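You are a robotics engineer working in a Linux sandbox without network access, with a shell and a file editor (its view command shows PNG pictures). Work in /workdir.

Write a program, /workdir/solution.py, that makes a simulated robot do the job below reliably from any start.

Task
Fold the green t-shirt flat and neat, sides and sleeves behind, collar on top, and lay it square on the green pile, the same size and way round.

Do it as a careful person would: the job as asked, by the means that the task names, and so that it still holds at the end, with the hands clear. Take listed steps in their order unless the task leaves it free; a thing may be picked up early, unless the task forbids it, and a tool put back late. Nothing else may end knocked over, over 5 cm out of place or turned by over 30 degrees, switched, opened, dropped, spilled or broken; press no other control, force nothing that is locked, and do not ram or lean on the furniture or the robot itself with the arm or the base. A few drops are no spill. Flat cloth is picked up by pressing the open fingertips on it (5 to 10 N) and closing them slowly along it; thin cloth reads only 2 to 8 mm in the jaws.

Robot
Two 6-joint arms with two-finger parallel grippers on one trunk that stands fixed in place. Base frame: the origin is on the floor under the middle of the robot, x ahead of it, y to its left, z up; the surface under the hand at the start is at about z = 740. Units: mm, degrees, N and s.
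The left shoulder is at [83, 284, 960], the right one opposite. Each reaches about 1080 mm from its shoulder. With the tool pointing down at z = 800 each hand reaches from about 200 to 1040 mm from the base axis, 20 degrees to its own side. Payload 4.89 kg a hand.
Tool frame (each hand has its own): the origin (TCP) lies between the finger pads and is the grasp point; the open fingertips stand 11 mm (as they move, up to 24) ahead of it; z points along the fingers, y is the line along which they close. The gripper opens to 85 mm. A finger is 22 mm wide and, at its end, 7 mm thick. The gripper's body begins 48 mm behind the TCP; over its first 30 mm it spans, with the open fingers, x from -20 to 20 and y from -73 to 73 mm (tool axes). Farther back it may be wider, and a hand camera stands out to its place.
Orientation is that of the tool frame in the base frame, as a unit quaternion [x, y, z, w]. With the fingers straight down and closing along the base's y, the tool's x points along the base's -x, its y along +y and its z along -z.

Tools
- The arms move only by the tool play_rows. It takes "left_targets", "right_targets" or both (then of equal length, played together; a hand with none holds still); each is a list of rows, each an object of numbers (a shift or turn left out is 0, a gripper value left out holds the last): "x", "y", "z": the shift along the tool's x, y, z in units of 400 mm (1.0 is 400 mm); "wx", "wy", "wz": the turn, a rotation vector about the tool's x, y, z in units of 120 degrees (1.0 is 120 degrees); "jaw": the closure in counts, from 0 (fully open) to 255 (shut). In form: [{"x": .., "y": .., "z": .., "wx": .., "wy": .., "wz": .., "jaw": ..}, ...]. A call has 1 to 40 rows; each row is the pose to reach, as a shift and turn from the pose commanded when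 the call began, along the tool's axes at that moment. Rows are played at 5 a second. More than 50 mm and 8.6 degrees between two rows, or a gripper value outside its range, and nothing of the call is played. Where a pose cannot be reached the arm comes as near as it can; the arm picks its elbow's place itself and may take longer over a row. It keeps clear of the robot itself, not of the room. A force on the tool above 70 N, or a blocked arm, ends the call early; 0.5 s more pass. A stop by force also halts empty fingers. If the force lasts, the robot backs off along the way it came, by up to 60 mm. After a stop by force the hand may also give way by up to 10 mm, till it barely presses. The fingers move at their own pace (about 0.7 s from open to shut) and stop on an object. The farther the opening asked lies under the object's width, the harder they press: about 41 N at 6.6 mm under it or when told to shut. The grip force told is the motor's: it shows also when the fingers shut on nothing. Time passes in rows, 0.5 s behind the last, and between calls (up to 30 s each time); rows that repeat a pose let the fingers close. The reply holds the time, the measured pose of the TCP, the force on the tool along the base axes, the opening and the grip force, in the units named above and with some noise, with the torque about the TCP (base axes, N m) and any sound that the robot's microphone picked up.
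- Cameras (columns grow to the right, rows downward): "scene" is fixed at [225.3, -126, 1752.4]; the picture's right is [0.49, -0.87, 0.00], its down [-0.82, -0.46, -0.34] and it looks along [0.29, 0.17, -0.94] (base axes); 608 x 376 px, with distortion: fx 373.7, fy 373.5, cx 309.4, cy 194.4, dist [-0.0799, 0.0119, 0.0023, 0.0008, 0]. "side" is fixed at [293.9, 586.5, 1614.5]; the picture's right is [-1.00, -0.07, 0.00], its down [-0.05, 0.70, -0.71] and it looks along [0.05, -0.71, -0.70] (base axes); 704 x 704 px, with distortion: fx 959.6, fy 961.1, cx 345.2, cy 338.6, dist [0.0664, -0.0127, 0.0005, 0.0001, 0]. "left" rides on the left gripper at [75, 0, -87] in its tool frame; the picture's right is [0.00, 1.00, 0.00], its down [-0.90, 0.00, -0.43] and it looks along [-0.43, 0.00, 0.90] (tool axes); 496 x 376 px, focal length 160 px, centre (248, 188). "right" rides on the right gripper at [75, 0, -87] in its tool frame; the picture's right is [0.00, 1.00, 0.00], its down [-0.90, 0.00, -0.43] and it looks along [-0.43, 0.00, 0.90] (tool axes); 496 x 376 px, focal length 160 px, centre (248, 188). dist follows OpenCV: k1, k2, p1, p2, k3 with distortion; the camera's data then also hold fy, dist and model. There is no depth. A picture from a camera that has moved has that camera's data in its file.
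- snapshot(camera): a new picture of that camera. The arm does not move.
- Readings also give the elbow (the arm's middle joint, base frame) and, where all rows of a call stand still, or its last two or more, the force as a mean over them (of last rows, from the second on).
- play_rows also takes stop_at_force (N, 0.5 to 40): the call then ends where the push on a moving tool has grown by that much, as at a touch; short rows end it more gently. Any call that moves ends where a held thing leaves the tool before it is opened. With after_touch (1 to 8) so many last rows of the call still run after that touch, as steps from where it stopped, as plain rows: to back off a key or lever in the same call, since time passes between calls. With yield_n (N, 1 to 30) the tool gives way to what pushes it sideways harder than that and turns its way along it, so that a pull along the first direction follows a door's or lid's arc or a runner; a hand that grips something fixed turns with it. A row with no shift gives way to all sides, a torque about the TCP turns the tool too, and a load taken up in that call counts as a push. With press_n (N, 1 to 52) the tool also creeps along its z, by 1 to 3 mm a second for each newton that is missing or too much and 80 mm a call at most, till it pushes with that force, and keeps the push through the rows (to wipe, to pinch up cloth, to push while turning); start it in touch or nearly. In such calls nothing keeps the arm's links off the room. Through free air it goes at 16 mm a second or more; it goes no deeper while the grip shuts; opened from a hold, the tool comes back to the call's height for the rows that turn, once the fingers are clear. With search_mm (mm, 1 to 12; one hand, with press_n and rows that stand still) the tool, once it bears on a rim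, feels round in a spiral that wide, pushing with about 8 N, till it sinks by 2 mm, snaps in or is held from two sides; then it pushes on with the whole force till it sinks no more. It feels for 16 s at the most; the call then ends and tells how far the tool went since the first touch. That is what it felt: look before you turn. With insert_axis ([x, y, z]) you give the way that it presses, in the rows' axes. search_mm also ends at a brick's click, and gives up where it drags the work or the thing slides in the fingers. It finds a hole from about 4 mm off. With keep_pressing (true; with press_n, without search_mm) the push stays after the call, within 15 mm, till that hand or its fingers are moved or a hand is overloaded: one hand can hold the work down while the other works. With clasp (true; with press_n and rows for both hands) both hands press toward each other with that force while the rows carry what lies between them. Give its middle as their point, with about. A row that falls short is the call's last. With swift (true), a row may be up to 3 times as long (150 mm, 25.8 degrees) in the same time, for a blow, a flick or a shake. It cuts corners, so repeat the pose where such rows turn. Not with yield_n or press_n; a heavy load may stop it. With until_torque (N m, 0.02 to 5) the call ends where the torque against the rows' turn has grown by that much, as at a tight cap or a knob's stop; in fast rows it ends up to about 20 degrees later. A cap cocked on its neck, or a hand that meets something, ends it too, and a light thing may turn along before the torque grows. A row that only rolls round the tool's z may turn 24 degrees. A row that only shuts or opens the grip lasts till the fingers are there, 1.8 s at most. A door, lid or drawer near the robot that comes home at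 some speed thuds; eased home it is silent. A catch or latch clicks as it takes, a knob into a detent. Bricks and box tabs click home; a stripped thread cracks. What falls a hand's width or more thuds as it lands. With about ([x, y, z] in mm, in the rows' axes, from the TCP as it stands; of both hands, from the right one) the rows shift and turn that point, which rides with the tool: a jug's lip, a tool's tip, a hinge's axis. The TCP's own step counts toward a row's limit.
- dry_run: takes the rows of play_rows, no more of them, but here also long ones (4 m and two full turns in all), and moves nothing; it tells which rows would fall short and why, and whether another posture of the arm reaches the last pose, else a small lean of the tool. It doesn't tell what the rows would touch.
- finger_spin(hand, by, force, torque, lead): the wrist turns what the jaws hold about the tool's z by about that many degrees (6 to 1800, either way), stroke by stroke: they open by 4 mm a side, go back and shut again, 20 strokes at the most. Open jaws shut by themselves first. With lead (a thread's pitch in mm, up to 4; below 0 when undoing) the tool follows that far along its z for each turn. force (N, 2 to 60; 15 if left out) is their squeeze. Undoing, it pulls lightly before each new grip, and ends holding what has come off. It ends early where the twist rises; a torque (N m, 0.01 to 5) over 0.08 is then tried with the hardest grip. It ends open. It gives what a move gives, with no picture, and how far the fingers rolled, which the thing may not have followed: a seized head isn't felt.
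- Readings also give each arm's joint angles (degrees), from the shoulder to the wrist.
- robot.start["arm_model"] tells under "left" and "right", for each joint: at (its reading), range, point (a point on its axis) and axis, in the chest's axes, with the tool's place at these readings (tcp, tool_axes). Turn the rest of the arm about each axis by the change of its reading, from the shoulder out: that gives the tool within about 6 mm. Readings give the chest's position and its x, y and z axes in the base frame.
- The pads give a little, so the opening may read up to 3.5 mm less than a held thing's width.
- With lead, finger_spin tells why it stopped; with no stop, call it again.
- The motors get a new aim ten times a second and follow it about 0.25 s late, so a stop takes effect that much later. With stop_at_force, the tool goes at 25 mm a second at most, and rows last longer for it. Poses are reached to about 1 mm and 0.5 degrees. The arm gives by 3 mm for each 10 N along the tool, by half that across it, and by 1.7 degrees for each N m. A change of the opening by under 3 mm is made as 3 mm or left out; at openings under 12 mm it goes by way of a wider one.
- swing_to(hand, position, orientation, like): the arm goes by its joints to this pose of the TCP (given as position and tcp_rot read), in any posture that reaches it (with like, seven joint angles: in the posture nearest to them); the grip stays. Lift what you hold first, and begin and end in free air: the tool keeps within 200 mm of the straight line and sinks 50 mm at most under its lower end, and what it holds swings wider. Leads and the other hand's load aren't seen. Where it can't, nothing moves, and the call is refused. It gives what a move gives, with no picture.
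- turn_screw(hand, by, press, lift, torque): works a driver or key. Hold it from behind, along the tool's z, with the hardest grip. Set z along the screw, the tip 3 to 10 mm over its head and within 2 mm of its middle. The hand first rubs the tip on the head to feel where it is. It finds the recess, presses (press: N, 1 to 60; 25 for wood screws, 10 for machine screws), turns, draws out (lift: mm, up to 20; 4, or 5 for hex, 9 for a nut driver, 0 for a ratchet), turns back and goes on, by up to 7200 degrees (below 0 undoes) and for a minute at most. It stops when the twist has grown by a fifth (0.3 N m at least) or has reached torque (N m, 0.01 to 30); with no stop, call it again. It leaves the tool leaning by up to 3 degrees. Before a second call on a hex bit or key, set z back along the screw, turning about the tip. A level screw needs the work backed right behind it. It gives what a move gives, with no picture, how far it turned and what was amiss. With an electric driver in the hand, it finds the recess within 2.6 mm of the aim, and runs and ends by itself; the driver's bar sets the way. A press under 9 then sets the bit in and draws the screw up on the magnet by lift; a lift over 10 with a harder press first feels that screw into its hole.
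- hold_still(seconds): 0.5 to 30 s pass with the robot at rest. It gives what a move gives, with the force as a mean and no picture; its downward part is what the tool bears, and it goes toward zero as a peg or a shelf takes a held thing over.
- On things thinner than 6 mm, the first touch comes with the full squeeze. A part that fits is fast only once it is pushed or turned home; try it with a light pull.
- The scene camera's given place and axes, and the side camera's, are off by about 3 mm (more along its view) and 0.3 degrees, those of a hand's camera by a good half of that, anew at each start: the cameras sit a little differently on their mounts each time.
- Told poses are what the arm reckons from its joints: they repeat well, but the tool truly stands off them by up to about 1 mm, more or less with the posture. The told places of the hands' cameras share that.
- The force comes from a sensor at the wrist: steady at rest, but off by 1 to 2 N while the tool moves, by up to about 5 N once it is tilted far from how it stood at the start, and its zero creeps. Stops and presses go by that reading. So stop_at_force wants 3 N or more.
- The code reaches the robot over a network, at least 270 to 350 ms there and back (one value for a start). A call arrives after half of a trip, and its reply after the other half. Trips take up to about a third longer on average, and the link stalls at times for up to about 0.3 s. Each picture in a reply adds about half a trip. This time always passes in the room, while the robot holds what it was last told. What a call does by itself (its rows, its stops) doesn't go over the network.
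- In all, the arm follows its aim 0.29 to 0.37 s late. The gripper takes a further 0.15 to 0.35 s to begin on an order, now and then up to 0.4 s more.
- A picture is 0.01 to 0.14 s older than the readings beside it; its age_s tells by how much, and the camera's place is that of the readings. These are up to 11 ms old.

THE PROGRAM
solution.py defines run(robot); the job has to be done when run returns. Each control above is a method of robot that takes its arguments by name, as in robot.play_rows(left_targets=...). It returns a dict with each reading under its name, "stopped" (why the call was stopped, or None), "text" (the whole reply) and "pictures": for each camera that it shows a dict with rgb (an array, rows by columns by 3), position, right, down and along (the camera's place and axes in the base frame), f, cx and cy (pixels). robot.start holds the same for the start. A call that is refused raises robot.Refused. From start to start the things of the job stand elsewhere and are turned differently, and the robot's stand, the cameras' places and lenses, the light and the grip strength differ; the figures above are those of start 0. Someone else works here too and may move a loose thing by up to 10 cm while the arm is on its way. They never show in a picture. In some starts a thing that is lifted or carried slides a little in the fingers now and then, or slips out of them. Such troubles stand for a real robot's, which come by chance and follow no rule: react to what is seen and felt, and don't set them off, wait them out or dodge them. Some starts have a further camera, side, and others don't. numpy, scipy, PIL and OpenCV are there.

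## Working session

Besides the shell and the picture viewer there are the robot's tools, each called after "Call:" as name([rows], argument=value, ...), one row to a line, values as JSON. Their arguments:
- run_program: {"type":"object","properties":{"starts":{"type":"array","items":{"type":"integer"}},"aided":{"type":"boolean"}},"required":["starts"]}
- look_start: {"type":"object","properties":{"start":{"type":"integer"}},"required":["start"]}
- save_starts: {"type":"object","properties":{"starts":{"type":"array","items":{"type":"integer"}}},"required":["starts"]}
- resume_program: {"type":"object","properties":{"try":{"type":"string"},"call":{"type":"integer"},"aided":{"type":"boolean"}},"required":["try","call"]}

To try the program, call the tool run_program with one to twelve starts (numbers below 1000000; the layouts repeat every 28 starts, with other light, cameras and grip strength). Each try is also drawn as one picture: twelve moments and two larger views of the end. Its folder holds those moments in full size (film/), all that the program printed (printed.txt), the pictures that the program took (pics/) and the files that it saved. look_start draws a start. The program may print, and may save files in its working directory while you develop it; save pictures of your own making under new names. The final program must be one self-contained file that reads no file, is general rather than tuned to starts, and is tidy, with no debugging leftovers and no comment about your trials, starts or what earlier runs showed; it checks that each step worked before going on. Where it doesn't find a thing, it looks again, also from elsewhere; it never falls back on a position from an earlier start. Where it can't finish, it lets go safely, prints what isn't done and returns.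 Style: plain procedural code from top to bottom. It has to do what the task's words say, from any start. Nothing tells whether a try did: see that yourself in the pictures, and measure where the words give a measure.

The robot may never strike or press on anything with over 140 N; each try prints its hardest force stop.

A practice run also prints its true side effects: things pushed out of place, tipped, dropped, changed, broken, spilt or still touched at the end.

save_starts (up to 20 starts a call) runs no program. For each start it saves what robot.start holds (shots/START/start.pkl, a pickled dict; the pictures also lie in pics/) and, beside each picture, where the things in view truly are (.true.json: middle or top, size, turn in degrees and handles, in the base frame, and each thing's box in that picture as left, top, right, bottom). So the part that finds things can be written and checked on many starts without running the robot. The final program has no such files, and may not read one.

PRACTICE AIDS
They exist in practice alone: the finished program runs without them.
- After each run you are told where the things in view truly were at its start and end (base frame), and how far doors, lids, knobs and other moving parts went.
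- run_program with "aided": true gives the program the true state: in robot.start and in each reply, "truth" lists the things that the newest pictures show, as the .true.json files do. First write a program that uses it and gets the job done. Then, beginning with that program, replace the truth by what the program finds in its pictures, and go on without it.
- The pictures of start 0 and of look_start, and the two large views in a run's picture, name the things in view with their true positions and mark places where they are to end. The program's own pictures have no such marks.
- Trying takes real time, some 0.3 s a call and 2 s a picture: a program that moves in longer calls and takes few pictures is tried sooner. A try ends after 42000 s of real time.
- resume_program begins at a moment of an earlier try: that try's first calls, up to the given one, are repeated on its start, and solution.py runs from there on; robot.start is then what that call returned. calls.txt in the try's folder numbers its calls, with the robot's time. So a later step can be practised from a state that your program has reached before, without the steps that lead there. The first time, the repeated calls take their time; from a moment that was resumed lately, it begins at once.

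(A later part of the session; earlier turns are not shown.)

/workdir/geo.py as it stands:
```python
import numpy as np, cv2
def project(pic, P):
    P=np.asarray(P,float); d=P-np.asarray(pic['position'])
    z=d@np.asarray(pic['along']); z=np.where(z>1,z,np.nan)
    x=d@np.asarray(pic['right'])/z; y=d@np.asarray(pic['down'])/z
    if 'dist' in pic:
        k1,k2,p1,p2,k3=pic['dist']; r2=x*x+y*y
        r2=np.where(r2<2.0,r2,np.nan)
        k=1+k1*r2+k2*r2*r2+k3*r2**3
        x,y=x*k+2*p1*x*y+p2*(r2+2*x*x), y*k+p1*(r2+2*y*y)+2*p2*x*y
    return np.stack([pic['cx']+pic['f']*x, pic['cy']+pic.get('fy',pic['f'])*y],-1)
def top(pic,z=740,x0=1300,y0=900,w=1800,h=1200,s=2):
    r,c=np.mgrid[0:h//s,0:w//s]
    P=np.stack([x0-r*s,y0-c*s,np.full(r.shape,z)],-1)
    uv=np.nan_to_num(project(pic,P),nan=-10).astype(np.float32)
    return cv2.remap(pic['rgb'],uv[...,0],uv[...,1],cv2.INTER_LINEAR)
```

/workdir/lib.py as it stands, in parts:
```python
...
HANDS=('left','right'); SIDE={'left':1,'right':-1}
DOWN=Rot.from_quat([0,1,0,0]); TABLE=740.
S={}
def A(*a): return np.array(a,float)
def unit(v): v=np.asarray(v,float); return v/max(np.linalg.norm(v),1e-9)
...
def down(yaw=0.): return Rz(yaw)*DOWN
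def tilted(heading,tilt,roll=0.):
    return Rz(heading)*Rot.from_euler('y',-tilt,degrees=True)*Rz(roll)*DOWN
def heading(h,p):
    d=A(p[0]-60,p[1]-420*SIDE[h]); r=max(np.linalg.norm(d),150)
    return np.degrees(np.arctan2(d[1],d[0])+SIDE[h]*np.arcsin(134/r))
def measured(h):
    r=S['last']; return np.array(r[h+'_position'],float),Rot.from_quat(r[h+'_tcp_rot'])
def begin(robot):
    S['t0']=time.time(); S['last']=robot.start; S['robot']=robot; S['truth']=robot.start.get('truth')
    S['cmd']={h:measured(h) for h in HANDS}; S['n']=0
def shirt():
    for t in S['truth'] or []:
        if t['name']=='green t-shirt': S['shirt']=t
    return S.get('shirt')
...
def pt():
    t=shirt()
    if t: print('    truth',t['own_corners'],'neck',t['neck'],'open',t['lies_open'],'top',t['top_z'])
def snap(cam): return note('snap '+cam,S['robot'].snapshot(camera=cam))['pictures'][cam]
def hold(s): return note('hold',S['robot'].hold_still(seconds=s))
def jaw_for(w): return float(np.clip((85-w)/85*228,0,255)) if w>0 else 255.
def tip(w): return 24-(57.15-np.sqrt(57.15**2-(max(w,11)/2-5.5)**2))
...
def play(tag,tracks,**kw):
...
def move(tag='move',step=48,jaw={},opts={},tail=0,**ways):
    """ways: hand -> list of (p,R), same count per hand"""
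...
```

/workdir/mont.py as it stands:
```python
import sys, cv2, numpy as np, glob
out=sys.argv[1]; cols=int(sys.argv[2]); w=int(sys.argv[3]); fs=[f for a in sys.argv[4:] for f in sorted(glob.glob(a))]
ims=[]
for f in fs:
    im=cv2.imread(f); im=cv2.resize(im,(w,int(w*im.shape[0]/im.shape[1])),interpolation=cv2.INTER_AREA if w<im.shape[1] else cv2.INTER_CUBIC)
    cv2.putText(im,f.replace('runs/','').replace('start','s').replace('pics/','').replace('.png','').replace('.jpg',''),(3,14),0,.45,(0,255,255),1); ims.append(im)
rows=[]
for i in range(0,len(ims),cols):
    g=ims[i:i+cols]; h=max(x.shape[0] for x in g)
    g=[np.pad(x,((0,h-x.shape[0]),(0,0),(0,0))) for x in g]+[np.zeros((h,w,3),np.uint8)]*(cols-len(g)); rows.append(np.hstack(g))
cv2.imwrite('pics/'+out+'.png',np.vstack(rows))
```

View /workdir/pics/a.png

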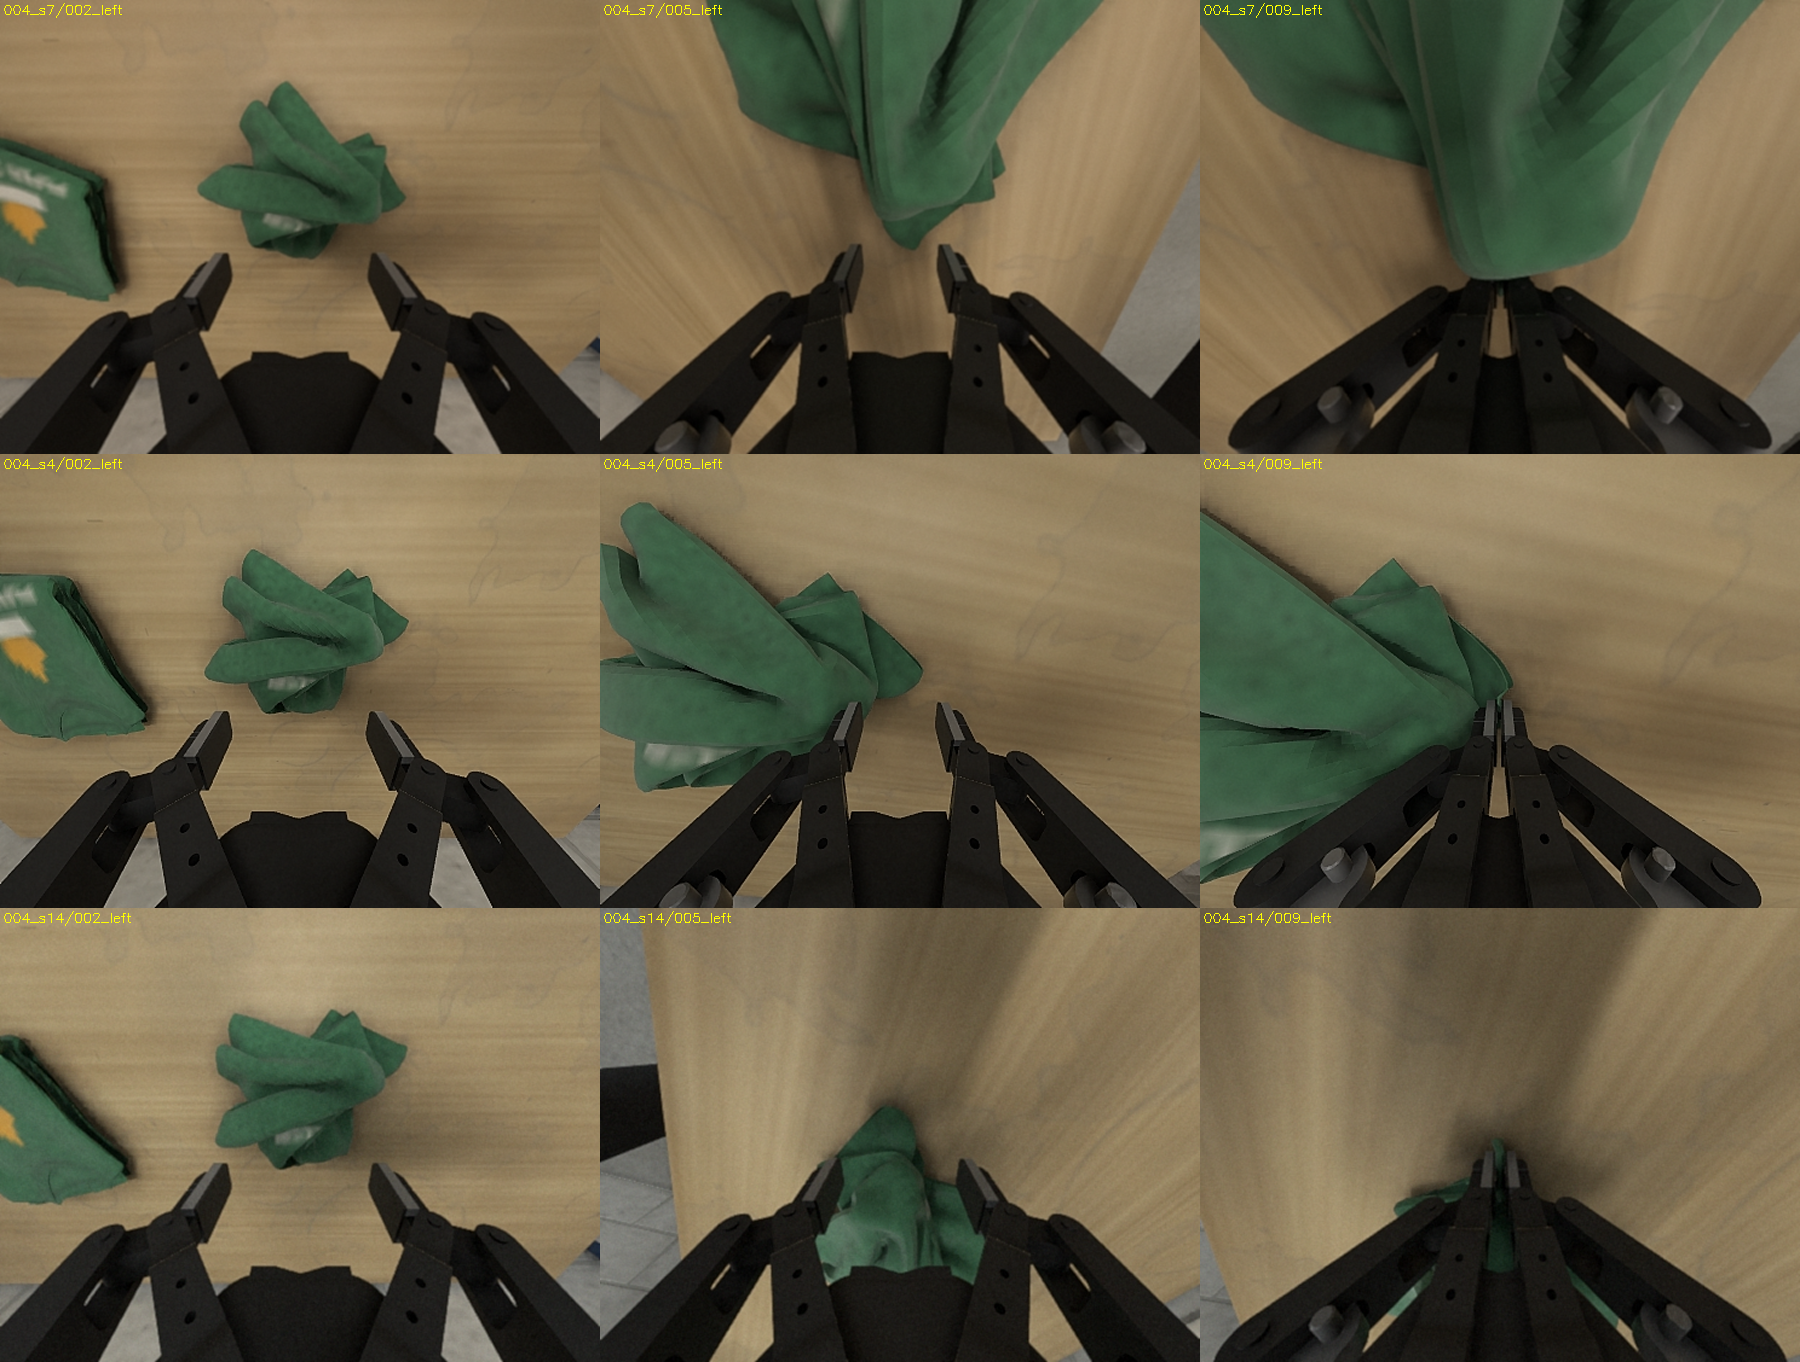

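```bash
cd /workdir; cat > t2.py <<'E'
import pickle, numpy as np, cv2
from geo import *
# colour statistics of table, shirt, logo in the different cameras
import json,glob
for i in range(0,28,2):
    d=pickle.load(open(f'shots/{i}/start.pkl','rb'))
    th=[t for f in glob.glob(f'shots/{i}/pics/*.true.json') for t in json.load(open(f))['things']]
    c=np.array([t for t in th if t['name']=='green t-shirt'][0]['centre'])
    s=f'{i:2d} '
    for k in ['scene','left','right']:
        p=d['pictures'][k]
        for q in (c,c*[1,1,0]+[0,230,740]):
            uv=project(p,q); 
            if np.isnan(uv).any(): s+=' '*14; continue
            u,v=uv.astype(int)
            if 3<u<p['rgb'].shape[1]-3 and 3<v<370: s+='%4d%4d%4d |'%tuple(np.median(p['rgb'][v-3:v+4,u-3:u+4].reshape(-1,3),0))
            else: s+=' '*14
    print(s)
ims=[]
for i in (1,5,9,13):
    d=pickle.load(open(f'shots/{i}/start.pkl','rb')); ims.append(np.hstack([d['pictures'][k]['rgb'][...,::-1] for k in ('left','right')]))
cv2.imwrite('pics/a.png',np.vstack([np.hstack(ims[:2]),np.hstack(ims[2:])]))
E
python3 t2.py
```

```text
 0   58  91  63 | 149 127  90 |  56  77  53 | 155 126  89 | 114 119  98 | 165 137  95 |
 2   55  81  56 | 152 120  84 |  69  99  72 | 164 136  97 |  70 101  73 | 166 136  96 |
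 4   57  90  64 | 160 136  99 |  59  86  63 | 150 131  97 |  83 122  90 |              
 6   73 108  79 | 173 144 107 |  54  76  55 | 162 132  94 |  59  83  57 | 173 135  93 |
 8   60  98  73 | 156 135 102 |               161 135 100 |  57  91  68 | 167 146 111 |
10   61  93  63 | 136 107  73 |  57  86  60 | 163 131  89 |  64  96  66 | 141 113  78 |
12   47  77  57 | 148 130  99 |  37  58  47 | 128 114  87 |  58  91  69 | 166 145 111 |
14   50  83  60 | 120 104  76 |  50  80  60 | 132 114  84 |  50  84  61 | 122 106  77 |
16   59  92  64 | 156 132  94 |  21  31  22 | 165 138 103 |  54  86  61 | 161 140 103 |
18   50  76  49 | 140 113  75 |  71  87  55 | 174 139  88 |                            
20   59  92  64 | 140 117  82 |  60  85  60 | 155 122  82 |  65  98  68 | 148 123  85 |
22   66 102  71 | 171 144 103 |  77 112  79 | 195 161 116 |  75 112  78 | 194 159 115 |
24   57  89  63 | 150 127  91 |  31  49  30 | 145 124  86 |  54  87  62 | 140 120  85 |
26   68  96  67 | 184 142 103 |  61  94  67 | 169 145 108 |  55  88  64 | 162 139 103 |
```

View /workdir/pics/a.png

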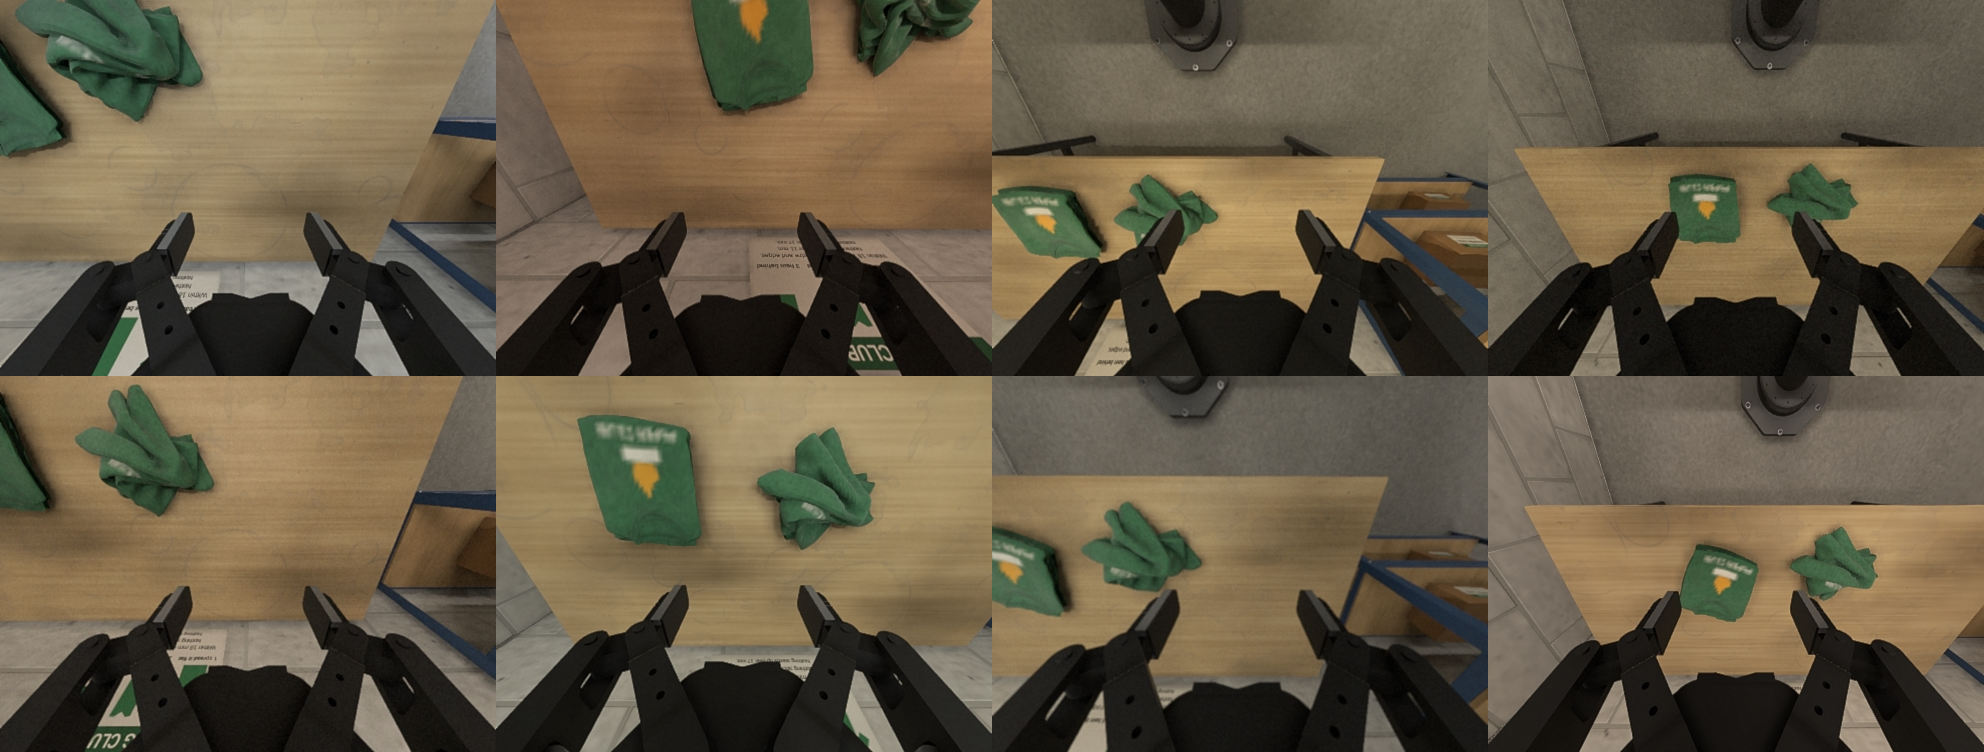

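```bash
cd /workdir; python3 - <<'E'
s=open('lib.py').read()
s=s.replace("def begin(robot):\n","def begin(robot):\n    sys.stdout=open('log.txt','w',buffering=1)\n")
s=s.replace("def jaw_for(w): return float(np.clip((85-w)/85*228,0,255)) if w>0 else 255.","def jaw_for(w): return float(np.interp(w,[0,14,29.5,49.2,72.4,85],[235,200,160,107,40,0])) if w>0 else 255.")
s+='''
# ---------------- kinematics
def reach(h,p,R):
    z=R.apply([0,0,1]); w=np.asarray(p,float)-242*z; a=np.radians(heading(h,w))
    out=A(np.cos(a),np.sin(a),0); n=A(-np.sin(a),np.cos(a),0)
    e=unit(np.cross(z,n)); q=w-100*e-A(60,420*SIDE[h],960)
    return np.hypot(q@out,q[2]),q[2]+960,q@out
def aim(h,p,yaw,limit=790):
    """tool with the given yaw, leaning outward only as far as the reach needs"""
    hd=heading(h,p)
    for t in range(0,111,3):
        R=tilted(hd,t,yaw-hd)
        if reach(h,p,R)[0]<limit: return R
    return min((tilted(hd,t,yaw-hd) for t in range(0,111,3)),key=lambda R:reach(h,p,R)[0])
def wrap(a,m=360): return (a+m/2)%m-m/2
def ang(v): return np.degrees(np.arctan2(v[1],v[0]))
def vec(a): return A(np.cos(np.radians(a)),np.sin(np.radians(a)))
# ---------------- vision
X0,Y0,PX,NR,NC=1400,950,2.,660,980
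def to_mm(c,r): return np.stack([X0-np.asarray(r)*PX,Y0-np.asarray(c)*PX],-1)
def to_px(p): p=np.asarray(p,float); return np.stack([(Y0-p[...,1])/PX,(X0-p[...,0])/PX],-1)
_r,_c=np.mgrid[0:NR,0:NC]; GRID=to_mm(_c,_r).astype(np.float32)
def project(pic,P):
    d=P-np.asarray(pic['position'],np.float32)
    z=d@np.asarray(pic['along'],np.float32); z=np.where(z>1,z,np.nan)
    x=d@np.asarray(pic['right'],np.float32)/z; y=d@np.asarray(pic['down'],np.float32)/z
    if 'dist' in pic:
        k1,k2,p1,p2,k3=[float(k) for k in pic['dist']]; r2=x*x+y*y; r2=np.where(r2<2.0,r2,np.nan)
        k=1+k1*r2+k2*r2*r2+k3*r2**3
        x,y=x*k+2*p1*x*y+p2*(r2+2*x*x), y*k+p1*(r2+2*y*y)+2*p2*x*y
    return pic['cx']+pic['f']*x, pic['cy']+pic.get('fy',pic['f'])*y
def colours(rgb):
    f=cv2.GaussianBlur(rgb,(0,0),0.8).astype(np.float32); r,g,b=f[...,0],f[...,1],f[...,2]
    green=(g>1.1*r+1)&(g>1.08*b+1)
    wood=(r>1.05*g)&(r>1.33*b)&(g>1.1*b)&(r>45)
    return green,wood
def look(h):
    pic=snap(h); p,R=measured(h)
    pic['rows']=float(project(pic,p+R.apply([14,0,27]))[1]); return pic
def overhead(pics,z=TABLE+3):
    out=np.zeros((NR,NC,3),np.uint8); best=np.full((NR,NC),np.inf,np.float32)
    P=np.dstack([GRID,np.full((NR,NC),z,np.float32)])
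    for pic in pics:
        u,v=[np.nan_to_num(a,nan=-9).astype(np.float32) for a in project(pic,P)]
        H,W=pic['rgb'].shape[:2]; ok=(u>1)&(u<W-2)&(v>1)&(v<pic.get('rows',H)-2)
        d=P-np.asarray(pic['position'],np.float32)
        cost=np.linalg.norm(d,axis=-1)/pic['f']+3*np.hypot(d[...,0],d[...,1])/np.abs(d[...,2])
        im=cv2.remap(pic['rgb'],u,v,cv2.INTER_CUBIC)
        if 'rows' not in pic:
            g,w=colours(im); cost=cost+10+100*~(g|w)
        take=ok&(cost<best); out[take]=im[take]; best[take]=cost[take]
    return out
def blobs(mask,least=3000):
    n,lab,st,cen=cv2.connectedComponentsWithStats(mask.astype(np.uint8),connectivity=4)
    return [lab==i for i in np.argsort(-st[:,4]) if i and st[i,4]*PX*PX>least]
def outline(m):
    c=max(cv2.findContours(m.astype(np.uint8),cv2.RETR_EXTERNAL,cv2.CHAIN_APPROX_NONE)[0],key=len)[:,0]
    return to_mm(c[:,0],c[:,1])
def filled(m):
    from scipy.ndimage import binary_fill_holes
    return binary_fill_holes(m)
def find_table(im):
    g,w=colours(im); m=blobs(cv2.morphologyEx((g|w).astype(np.uint8),cv2.MORPH_OPEN,np.ones((9,9))))[0]
    cols=m.sum(0); rows=m.sum(1)
    c=np.flatnonzero(cols>0.75*np.percentile(cols[cols>0],60)); r=np.flatnonzero(rows>0.6*rows.max())
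    return dict(near=X0-r[-1]*PX,far=X0-r[0]*PX,left=Y0-c[0]*PX,right=Y0-c[-1]*PX)
def save(name,im,pts=(),crop=None):
    im=im[...,::-1].copy()
    for i,p in enumerate(pts):
        q=tuple(int(a) for a in to_px(np.asarray(p)[:2])); cv2.circle(im,q,4,(0,0,255),1); cv2.putText(im,str(i),(q[0]+5,q[1]),0,.5,(0,0,255),1)
    T=S.get('table')
    if T:
        c0,r0=to_px([T['far']+20,T['left']+40]).astype(int); im=im[max(r0,0):r0+410,max(c0,0):c0+640]
    cv2.imwrite(name+'.png',im)
'''
open('lib.py','w').write(s)
E
cat > solution.py <<'E'
import sys; sys.path.insert(0,'/workdir')
from lib import *
def park(h):
    p=A(520,420*SIDE[h],1100); return p,down(0)
def pinch(grips,w=45,rows=(0,)):
    """grips: hand -> (xy, yaw)"""
    ways={}
    for h,(g,yaw) in grips.items():
        p=A(*g,TABLE+tip(w)+3); R=aim(h,p,yaw); p0,R0=S['cmd'][h]
        ways[h]=[(A(*g,max(840,min(p0[2],900))),R),(p,R)]
    move('down',**ways,jaw={h:jaw_for(w) for h in grips},step=48)
    r=play('close',{h:[(*S['cmd'][h],jaw_for(u)) for u in rows] for h in grips},press_n=7)
    return r
def release(hs,w=45):
    play('open',{h:[(*S['cmd'][h],jaw_for(w))] for h in hs})
def survey(name,xs,ys,z=1020):
    pics=[]
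    for x in xs:
        ways={h:[(A(*S['cmd'][h][0][:2],max(S['cmd'][h][0][2],880)),S['cmd'][h][1]),(A(x,y,z),aim(h,A(x,y,z),0))] for h,y in zip(HANDS,ys)}
        move('survey',**ways,tail=1,step=90)
        pics+=[look(h) for h in HANDS]
    im=overhead(pics); t=shirt(); save(name,im,t['own_corners']+[t['neck']]); pt(); return im
def run(robot):
    begin(robot); k=int(os.getcwd().split('start')[-1]); var=k%3
    rows=[(0,),(22,0),(30,15,0)][var]
    pics=[robot.start['pictures']['scene']]
    for x in (380,760):
        move(left=(A(x,330,1150),down(0)),right=(A(x,-400,1150),down(0)),tail=1,step=90); pics+=[look(h) for h in HANDS]
    im=overhead(pics); T=S['table']=find_table(im); print(T); save('a0',im)
    pile=[t for t in robot.start['truth'] if t['name'].startswith('folded')][0]; y0=pile['centre'][1]+200
    t=shirt(); c=A(*t['centre']); g=A(*t['own_corners'][3]); out=unit((g-c)[:2])
    yaw=wrap(ang(out)-heading('left',g),180)+heading('left',g)
    pinch({'left':(g[:2]-14*out,yaw)},rows=rows)
    xw=max(T['near']+200,520); y0=max(y0,-250)
    top=A(xw,y0+60,1470); yw=yaw+wrap(90-ang(out))
    low=A(xw,y0+420,1080)
    g=S['cmd']['left'][0]; up=g+[0,0,300]
    move('lift',left=[(up,aim('left',up,yaw)),(top,aim('left',top,yw))],right=[S['cmd']['right'],(A(xw-50,y0-330,1100),tilted(50,50,0))],step=70,tail=2); pt()
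    snap('right'); snap('scene'); pt()
    move('lay',left=[(low,aim('left',low,yw))],right=[(A(xw,y0-60,1000),aim('right',A(xw,y0-60,1000),0))],step=48,tail=1)
    im=overhead([look('right')]); pt()
    green=colours(im)[0]&(GRID[...,1]>y0-60)&(GRID[...,0]<T['far'])
    o=outline(filled(blobs(green)[0])); e=o[np.argmin(o[:,1])]
    near=o[np.linalg.norm(o-e,axis=1)<45]; out=unit(e-near.mean(0)); t=shirt(); save('a1',im,t['own_corners']+[t['neck'],e])
    yr=wrap(ang(out)-heading('right',e),180)+heading('right',e)
    pinch({'right':(e-16*out,yr)},rows=rows); pt()
    yr+=wrap(-90-ang(out))
    ym=y0+290; z=1230
    pl,pr=A(xw,ym+260,z),A(xw,ym-260,z)
    move('lift2',left=(pl,aim('left',pl,yw)),right=(pr,aim('right',pr,yr)),step=60,tail=1); pt()
    move('stretch',left=(pl+[0,90,0],S['cmd']['left'][1]),right=(pr-[0,90,0],S['cmd']['right'][1]),step=10,opts=dict(stop_at_force=4)); snap('scene'); pt()
    pl,pr=S['cmd']['left'][0],S['cmd']['right'][0]; print('span',np.linalg.norm(pl-pr))
    pl=pl-[0,8,0]; pr=pr+[0,8,0]
    if T['near']<420: xs=[T['near']+560,T['near']+540,T['near']+110]
    else: xs=[T['near']+20,T['near']+40,min(T['near']+470,940)]
    ways={h:[(q,aim(h,q,y)) for q in [A(x,p[1],zz) for x,zz in zip(xs,(1200,1150,775))]] for h,p,y in (('left',pl,yw),('right',pr,yr))}
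    move('lay2',**ways,step=48)
    release(HANDS)
    survey('a2',(T['near']+170,min(T['near']+450,900)),(ym+190,ym-190))
E
python3 -c "
from lib import *
print(reach('left',[608.7,376.8,1084.7],DOWN), np.hypot(np.hypot(488.9-60,485.4-420),366.7), heading('left',[608.7,376.8]))
print(reach('right',[394,-376,1050],tilted(22,50,0)))
print(tilted(0,50).apply([0,0,1]))
"
```

```text
(np.float64(568.0523060022414), np.float64(1326.7), np.float64(433.8369882276799)) 568.0680064921804 9.589155284499194
(np.float64(236.62932387451434), np.float64(1196.5792066047525), np.float64(-4.869899339375284))
[ 0.76604444  0.         -0.64278761]
```

Call:
run_program(starts=[0,1,2,3,4,5,6,7,8,11,15,23], aided=true)

```text
start 0: the program ran to its end; ended at 55 s after 26 calls; force stops 0; side effects: none; picture: runs/005_start0/film.png
truly, at the start (base frame, mm): green t-shirt middle [404.0, 13.0, 766.0], its own corners (two of the hem, then the upper outer ends) [[345.0, 7.0, 746.0], [384.0, 44.0, 742.0], [404.0, -22.0, 741.0], [445.0, 153.0, 747.0]], the middle of its top edge [454.0, 38.0, 742.0], 20% lying open; folded green t-shirt middle [486.0, -365.0, 771.0], turned -114.0 degrees; folded green t-shirt middle [481.0, -367.0, 750.0], turned -117.0 degrees
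truly, at the end (base frame, mm): green t-shirt middle [552.0, 430.0, 758.0], its own corners (two of the hem, then the upper outer ends) [[662.0, 589.0, 742.0], [474.0, 450.0, 742.0], [571.0, 370.0, 741.0], [291.0, 463.0, 752.0]], the middle of its top edge [562.0, 492.0, 755.0], 31% lying open; folded green t-shirt middle [486.0, -365.0, 771.0], turned -114.0 degrees; folded green t-shirt middle [481.0, -367.0, 750.0], turned -117.0 degrees

start 1: the program ran to its end; ended at 50 s after 26 calls; force stops 0; side effects: none; picture: runs/005_start1/film.png
truly, at the start (base frame, mm): green t-shirt middle [366.0, -85.0, 766.0], its own corners (two of the hem, then the upper outer ends) [[306.0, -88.0, 746.0], [347.0, -53.0, 742.0], [363.0, -120.0, 741.0], [414.0, 53.0, 747.0]], the middle of its top edge [416.0, -63.0, 742.0], 20% lying open; folded green t-shirt middle [428.0, -357.0, 771.0], turned -75.0 degrees; folded green t-shirt middle [430.0, -358.0, 750.0], turned -78.0 degrees
truly, at the end (base frame, mm): green t-shirt middle [390.0, 141.0, 745.0], its own corners (two of the hem, then the upper outer ends) [[631.0, 220.0, 742.0], [517.0, -111.0, 743.0], [330.0, -62.0, 757.0], [315.0, 430.0, 752.0]], the middle of its top edge [441.0, 190.0, 746.0], 64% lying open

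start 2: the program ran to its end; ended at 56 s after 26 calls; force stops 0; side effects: none; picture: runs/005_start2/film.png
truly, at the start (base frame, mm): green t-shirt middle [557.0, 42.0, 766.0], its own corners (two of the hem, then the upper outer ends) [[509.0, 8.0, 746.0], [524.0, 59.0, 742.0], [574.0, 12.0, 741.0], [524.0, 184.0, 747.0]], the middle of its top edge [588.0, 88.0, 742.0], 20% lying open; folded green t-shirt middle [616.0, -265.0, 771.0], turned -105.0 degrees; folded green t-shirt middle [612.0, -275.0, 750.0], turned -108.0 degrees
truly, at the end (base frame, mm): green t-shirt middle [491.0, 192.0, 746.0], its own corners (two of the hem, then the upper outer ends) [[713.0, 376.0, 742.0], [715.0, 36.0, 750.0], [399.0, -55.0, 745.0], [368.0, 452.0, 759.0]], the middle of its top edge [473.0, 201.0, 746.0], 73% lying open; folded green t-shirt middle [616.0, -265.0, 771.0], turned -105.0 degrees; folded green t-shirt middle [612.0, -275.0, 750.0], turned -108.0 degrees

start 3: the program ran to its end; ended at 54 s after 26 calls; force stops 0; side effects: none; picture: runs/005_start3/film.png
truly, at the start (base frame, mm): green t-shirt middle [592.0, -86.0, 766.0], its own corners (two of the hem, then the upper outer ends) [[537.0, -110.0, 746.0], [563.0, -62.0, 742.0], [602.0, -119.0, 741.0], [589.0, 60.0, 747.0]], the middle of its top edge [631.0, -47.0, 742.0], 20% lying open; folded green t-shirt middle [620.0, -555.0, 771.0], turned -79.0 degrees; folded green t-shirt middle [623.0, -556.0, 750.0], turned -81.0 degrees
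truly, at the end (base frame, mm): green t-shirt middle [554.0, 17.0, 745.0], its own corners (two of the hem, then the upper outer ends) [[784.0, 195.0, 742.0], [785.0, -155.0, 747.0], [460.0, -237.0, 746.0], [430.0, 286.0, 755.0]], the middle of its top edge [531.0, 28.0, 746.0], 76% lying open

start 4: the program ran to its end; ended at 61 s after 26 calls; force stops 0; side effects: none; picture: runs/005_start4/film.png
truly, at the start (base frame, mm): green t-shirt middle [555.0, -35.0, 766.0], its own corners (two of the hem, then the upper outer ends) [[504.0, -67.0, 746.0], [523.0, -16.0, 742.0], [570.0, -67.0, 741.0], [530.0, 109.0, 747.0]], the middle of its top edge [588.0, 9.0, 742.0], 20% lying open; folded green t-shirt middle [586.0, -389.0, 771.0], turned -82.0 degrees; folded green t-shirt middle [589.0, -392.0, 750.0], turned -85.0 degrees
truly, at the end (base frame, mm): green t-shirt middle [678.0, 418.0, 758.0], its own corners (two of the hem, then the upper outer ends) [[778.0, 340.0, 755.0], [597.0, 527.0, 742.0], [699.0, 394.0, 741.0], [424.0, 436.0, 753.0]], the middle of its top edge [687.0, 490.0, 771.0], 27% lying open; folded green t-shirt middle [586.0, -389.0, 771.0], turned -82.0 degrees

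start 5: the program ran to its end; ended at 50 s after 26 calls; force stops 0; side effects: none; picture: runs/005_start5/film.png
truly, at the start (base frame, mm): green t-shirt middle [705.0, 26.0, 766.0], its own corners (two of the hem, then the upper outer ends) [[648.0, 9.0, 746.0], [679.0, 53.0, 742.0], [711.0, -8.0, 741.0], [718.0, 172.0, 747.0]], the middle of its top edge [749.0, 61.0, 742.0], 20% lying open; folded green t-shirt middle [734.0, -291.0, 771.0], turned -89.0 degrees; folded green t-shirt middle [732.0, -299.0, 750.0], turned -92.0 degrees
truly, at the end (base frame, mm): green t-shirt middle [883.0, 118.0, 749.0], its own corners (two of the hem, then the upper outer ends) [[690.0, 284.0, 743.0], [701.0, -45.0, 747.0], [935.0, -74.0, 749.0], [989.0, 366.0, 745.0]], the middle of its top edge [857.0, 164.0, 742.0], 59% lying open; folded green t-shirt middle [734.0, -291.0, 771.0], turned -89.0 degrees; folded green t-shirt middle [732.0, -299.0, 750.0], turned -92.0 degrees

start 6: the program ran to its end; ended at 49 s after 26 calls; force stops 0; side effects: none; picture: runs/005_start6/film.png
truly, at the start (base frame, mm): green t-shirt middle [801.0, 141.0, 766.0], its own corners (two of the hem, then the upper outer ends) [[756.0, 101.0, 746.0], [766.0, 154.0, 742.0], [821.0, 112.0, 741.0], [753.0, 279.0, 747.0]], the middle of its top edge [827.0, 190.0, 742.0], 20% lying open; folded green t-shirt middle [906.0, -247.0, 771.0], turned -95.0 degrees; folded green t-shirt middle [903.0, -259.0, 750.0], turned -97.0 degrees
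truly, at the end (base frame, mm): green t-shirt middle [877.0, 208.0, 747.0], its own corners (two of the hem, then the upper outer ends) [[651.0, 367.0, 742.0], [678.0, 20.0, 744.0], [932.0, -21.0, 742.0], [968.0, 484.0, 747.0]], the middle of its top edge [902.0, 233.0, 742.0], 69% lying open; folded green t-shirt middle [906.0, -247.0, 771.0], turned -95.0 degrees; folded green t-shirt middle [903.0, -259.0, 750.0], turned -97.0 degrees

start 7: the program ran to its end; ended at 52 s after 26 calls; force stops 0; side effects: none; picture: runs/005_start7/film.png
truly, at the start (base frame, mm): green t-shirt middle [526.0, 5.0, 766.0], its own corners (two of the hem, then the upper outer ends) [[468.0, -9.0, 746.0], [501.0, 33.0, 742.0], [530.0, -29.0, 741.0], [545.0, 150.0, 747.0]], the middle of its top edge [571.0, 37.0, 742.0], 20% lying open; folded green t-shirt middle [583.0, -383.0, 771.0], turned -107.0 degrees; folded green t-shirt middle [579.0, -391.0, 750.0], turned -110.0 degrees
truly, at the end (base frame, mm): green t-shirt middle [492.0, 116.0, 745.0], its own corners (two of the hem, then the upper outer ends) [[742.0, 258.0, 742.0], [696.0, -90.0, 749.0], [379.0, -115.0, 746.0], [393.0, 396.0, 752.0]], the middle of its top edge [479.0, 135.0, 746.0], 73% lying open; folded green t-shirt middle [583.0, -383.0, 771.0], turned -107.0 degrees; folded green t-shirt middle [579.0, -391.0, 750.0], turned -110.0 degrees

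start 8: the program ran to its end; ended at 57 s after 26 calls; force stops 0; side effects: none; picture: runs/005_start8/film.png
truly, at the start (base frame, mm): green t-shirt middle [461.0, 93.0, 766.0], its own corners (two of the hem, then the upper outer ends) [[406.0, 72.0, 746.0], [434.0, 118.0, 742.0], [470.0, 59.0, 741.0], [465.0, 239.0, 747.0]], the middle of its top edge [503.0, 130.0, 742.0], 21% lying open; folded green t-shirt middle [483.0, -262.0, 771.0], turned -113.0 degrees; folded green t-shirt middle [478.0, -265.0, 750.0], turned -115.0 degrees
truly, at the end (base frame, mm): green t-shirt middle [405.0, 199.0, 745.0], its own corners (two of the hem, then the upper outer ends) [[629.0, 375.0, 748.0], [633.0, 27.0, 745.0], [314.0, -51.0, 747.0], [298.0, 464.0, 762.0]], the middle of its top edge [389.0, 211.0, 746.0], 72% lying open; folded green t-shirt middle [483.0, -262.0, 771.0], turned -113.0 degrees

start 11: the program ran to its end; ended at 51 s after 26 calls; force stops 0; side effects: none; picture: runs/005_start11/film.png
truly, at the start (base frame, mm): green t-shirt middle [597.0, 30.0, 766.0], its own corners (two of the hem, then the upper outer ends) [[539.0, 18.0, 746.0], [573.0, 59.0, 742.0], [601.0, -4.0, 741.0], [623.0, 174.0, 747.0]], the middle of its top edge [644.0, 60.0, 742.0], 20% lying open; folded green t-shirt middle [648.0, -232.0, 771.0], turned -105.0 degrees; folded green t-shirt middle [643.0, -241.0, 750.0], turned -108.0 degrees
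truly, at the end (base frame, mm): green t-shirt middle [563.0, 152.0, 749.0], its own corners (two of the hem, then the upper outer ends) [[753.0, 334.0, 742.0], [746.0, 0.0, 742.0], [534.0, -17.0, 744.0], [460.0, 371.0, 741.0]], the middle of its top edge [580.0, 190.0, 753.0], 56% lying open; folded green t-shirt middle [648.0, -232.0, 771.0], turned -105.0 degrees; folded green t-shirt middle [643.0, -241.0, 750.0], turned -108.0 degrees

start 15: the program ran to its end; ended at 53 s after 26 calls; force stops 0; side effects: none; picture: runs/005_start15/film.png
truly, at the start (base frame, mm): green t-shirt middle [472.0, 232.0, 766.0], its own corners (two of the hem, then the upper outer ends) [[414.0, 217.0, 746.0], [446.0, 260.0, 742.0], [477.0, 198.0, 741.0], [490.0, 377.0, 747.0]], the middle of its top edge [517.0, 265.0, 742.0], 20% lying open; folded green t-shirt middle [500.0, -120.0, 771.0], turned -75.0 degrees; folded green t-shirt middle [503.0, -122.0, 750.0], turned -77.0 degrees
truly, at the end (base frame, mm): green t-shirt middle [425.0, 370.0, 745.0], its own corners (two of the hem, then the upper outer ends) [[665.0, 457.0, 742.0], [564.0, 120.0, 742.0], [334.0, 188.0, 744.0], [337.0, 647.0, 754.0]], the middle of its top edge [470.0, 417.0, 746.0], 65% lying open; folded green t-shirt middle [500.0, -120.0, 771.0], turned -75.0 degrees; folded green t-shirt middle [503.0, -122.0, 750.0], turned -77.0 degrees

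start 23: the program ran to its end; ended at 52 s after 26 calls; force stops 0; side effects: none; picture: runs/005_start23/film.png
truly, at the start (base frame, mm): green t-shirt middle [535.0, -173.0, 766.0], its own corners (two of the hem, then the upper outer ends) [[480.0, -197.0, 746.0], [506.0, -150.0, 742.0], [545.0, -206.0, 741.0], [531.0, -27.0, 747.0]], the middle of its top edge [574.0, -134.0, 742.0], 21% lying open; folded green t-shirt middle [582.0, -604.0, 771.0], turned -71.0 degrees; folded green t-shirt middle [584.0, -606.0, 750.0], turned -73.0 degrees
truly, at the end (base frame, mm): green t-shirt middle [506.0, -69.0, 750.0], its own corners (two of the hem, then the upper outer ends) [[690.0, 114.0, 742.0], [676.0, -219.0, 743.0], [488.0, -243.0, 741.0], [390.0, 143.0, 741.0]], the middle of its top edge [532.0, -30.0, 762.0], 53% lying open
```

```bash
cd /workdir; cut -c1-200 runs/005_start4/log.txt; grep -h "^ *\[['\"]" runs/005_*/log.txt | cut -c1-250 | sort | uniq -c; grep span runs/005_*/log.txt; python3 mont.py a 3 640 'runs/005_*/a1.png'; python3 mont.py b 3 640 'runs/005_*/a2.png'
```

```text
#1 [3s] move t=2.2 stop=None l [379.8, 329.6, 1150.1] F[0.2, 0.4, 0.0] o85.3 r [380.1, -399.5, 1149.3] F[0.2, 0.3, -0.1] o85.3
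#2 [4s] snap left
#3 [5s] snap right
#4 [8s] move t=5.6 stop=None l [759.8, 329.8, 1149.9] F[0.4, 0.4, -0.3] o85.3 r [759.9, -399.8, 1149.9] F[0.0, -0.2, 0.0] o85.3
#5 [9s] snap left
#6 [10s] snap right
{'near': np.float64(338.0), 'far': np.float64(1052.0), 'left': np.float64(644.0), 'right': np.float64(-752.0)}
#7 [23s] down t=10.7 stop=None l [532.4, 95.1, 764.9] F[-0.1, 0.2, 1.8] o45.2 r [760.3, -399.8, 1149.6] F[0.4, -0.3, -0.2] o85.3
#8 [171s] close t=17.5 stop=None l [532.5, 94.9, 766.8] F[-1.0, 0.6, 7.3] o3.6 r [760.2, -399.8, 1149.7] F[0.3, -0.2, -0.1] o85.3
#9 [261s] lift t=21.4 stop=None l [538.0, -128.7, 1470.0] F[0.9, 0.1, -2.0] o3.6 r [488.6, -519.0, 1099.8] F[2.0, -0.9, 0.6] o85.3
    truth [[540.0, -161.0, 1074.0], [555.0, -96.0, 916.0], [589.0, -155.0, 967.0], [545.0, -121.0, 1457.0]] neck [630.0, -103.0, 1232.0] open 0.12 top 1470.0
#10 [266s] snap right
#11 [275s] snap scene
    truth [[542.0, -230.0, 1082.0], [520.0, -149.0, 912.0], [569.0, -216.0, 969.0], [546.0, -121.0, 1456.0]] neck [607.0, -115.0, 1222.0] open 0.13 top 1469.0
#12 [356s] lay t=26.0 stop=None l [537.7, 231.8, 1079.6] F[-0.7, -0.3, -0.3] o3.6 r [538.0, -248.8, 1000.1] F[0.2, -0.3, 0.3] o85.3
#13 [364s] snap right
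    truth [[514.0, 65.0, 762.0], [563.0, 60.0, 741.0], [571.0, 3.0, 741.0], [539.0, 245.0, 1069.0]] neck [570.0, 224.0, 809.0] open 0.2 top 1072.0
#14 [456s] down t=30.7 stop=None l [537.7, 231.6, 1079.7] F[0.1, -0.2, -0.4] o3.6 r [538.2, -1.8, 766.0] F[0.3, -1.1, 5.6] o45.5
#15 [670s] close t=37.8 stop=None l [537.6, 231.7, 1079.7] F[0.0, -0.1, -0.3] o3.6 r [538.1, -1.8, 768.5] F[-1.3, 0.3, 7.6] o6.8
    truth [[514.0, 64.0, 762.0], [563.0, 59.0, 741.0], [554.0, 1.0, 741.0], [538.0, 245.0, 1069.0]] neck [570.0, 223.0, 809.0] open 0.19 top 1072.0
#16 [756s] lift2 t=41.0 stop=stopped in row 11 (right hand): the held thing left the tool; the commanded pose is now the measured one l [537.9, 361.5, 1229.1] F[0.5, -0.1, -0.6] o3.6 r [537.7, -159.3,
     ['stopped in row 11 (right hand): the held thing left the tool; the commanded pose is now the measured one']
    truth [[432.0, 569.0, 912.0], [605.0, 542.0, 747.0], [596.0, 427.0, 741.0], [539.0, 375.0, 1219.0]] neck [575.0, 475.0, 999.0] open 0.16 top 1222.0
#17 [831s] stretch t=45.6 stop=None l [537.8, 450.9, 1229.7] F[0.5, -0.3, -0.5] o3.6 r [537.7, -249.1, 1229.8] F[0.3, 0.1, 0.2] o0.0
#18 [837s] snap scene
    truth [[455.0, 381.0, 834.0], [509.0, 520.0, 742.0], [545.0, 344.0, 741.0], [539.0, 464.0, 1219.0]] neck [557.0, 477.0, 960.0] open 0.13 top 1222.0
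span 700.0
#19 [949s] lay2 t=51.6 stop=None l [447.0, 443.6, 775.1] F[0.9, 0.1, 0.6] o3.6 r [447.3, -239.2, 774.5] F[0.4, 0.0, 0.3] o0.0
#20 [984s] open t=54.0 stop=None l [447.3, 443.6, 775.2] F[0.6, -0.1, 0.3] o45.5 r [447.6, -239.1, 774.7] F[0.5, 0.0, 0.3] o45.5
#21 [999s] survey t=56.9 stop=None l [507.5, 291.0, 1019.5] F[0.1, 0.3, -0.1] o45.5 r [507.9, -88.5, 1020.1] F[-0.2, -0.4, -0.1] o45.5
#22 [1000s] snap left
#23 [1001s] snap right
#24 [1004s] survey t=59.9 stop=None l [787.4, 290.1, 1019.4] F[0.2, 0.0, 0.3] o45.5 r [788.0, -88.2, 1020.1] F[0.1, 0.2, 0.2] o45.5
#25 [1005s] snap left
#26 [1006s] snap right
    truth [[778.0, 340.0, 755.0], [597.0, 527.0, 742.0], [699.0, 394.0, 741.0], [424.0, 436.0, 753.0]] neck [687.0, 490.0, 771.0] open 0.27 top 796.0
      1      ["left hand out of reach, approached as far as the arm can: row 19 (row 19: the arm would meet the robot's body; short by 11.0 mm and 0.0 degrees)"]
      1      ["left hand out of reach, approached as far as the arm can: row 19 (row 19: the arm would meet the robot's body; short by 14.0 mm and 0.0 degrees)"]
      1      ["left hand out of reach, approached as far as the arm can: row 19 (row 19: the arm would meet the robot's body; short by 6.0 mm and 0.0 degrees)"]
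      2      ["stopped in row 3 (left hand): the force on the tool changed by as much as was asked; the commanded pose now lies on the row's line, as far along as the tool got"]
      4      ["stopped in row 3 (right hand): the force on the tool changed by as much as was asked; the commanded pose now lies on the row's line, as far along as the tool got"]
      3      ["stopped in row 4 (left hand): the force on the tool changed by as much as was asked; the commanded pose now lies on the row's line, as far along as the tool got"]
      1      ["stopped in row 4 (right hand): the force on the tool changed by as much as was asked; the commanded pose now lies on the row's line, as far along as the tool got"]
      2      ['stopped in row 11 (right hand): the held thing left the tool; the commanded pose is now the measured one']
runs/005_start0/log.txt:span 700.0
runs/005_start1/log.txt:span 530.0000095283018
runs/005_start11/log.txt:span 527.6071387879432
runs/005_start15/log.txt:span 525.8006500566541
runs/005_start2/log.txt:span 561.8009901201671
runs/005_start23/log.txt:span 526.3051610045259
runs/005_start3/log.txt:span 557.6002895444012
runs/005_start4/log.txt:span 700.0
runs/005_start5/log.txt:span 529.5037907324177
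runs/005_start6/log.txt:span 535.4018935341936
runs/005_start7/log.txt:span 555.6003283836322
runs/005_start8/log.txt:span 553.8011196268927
```

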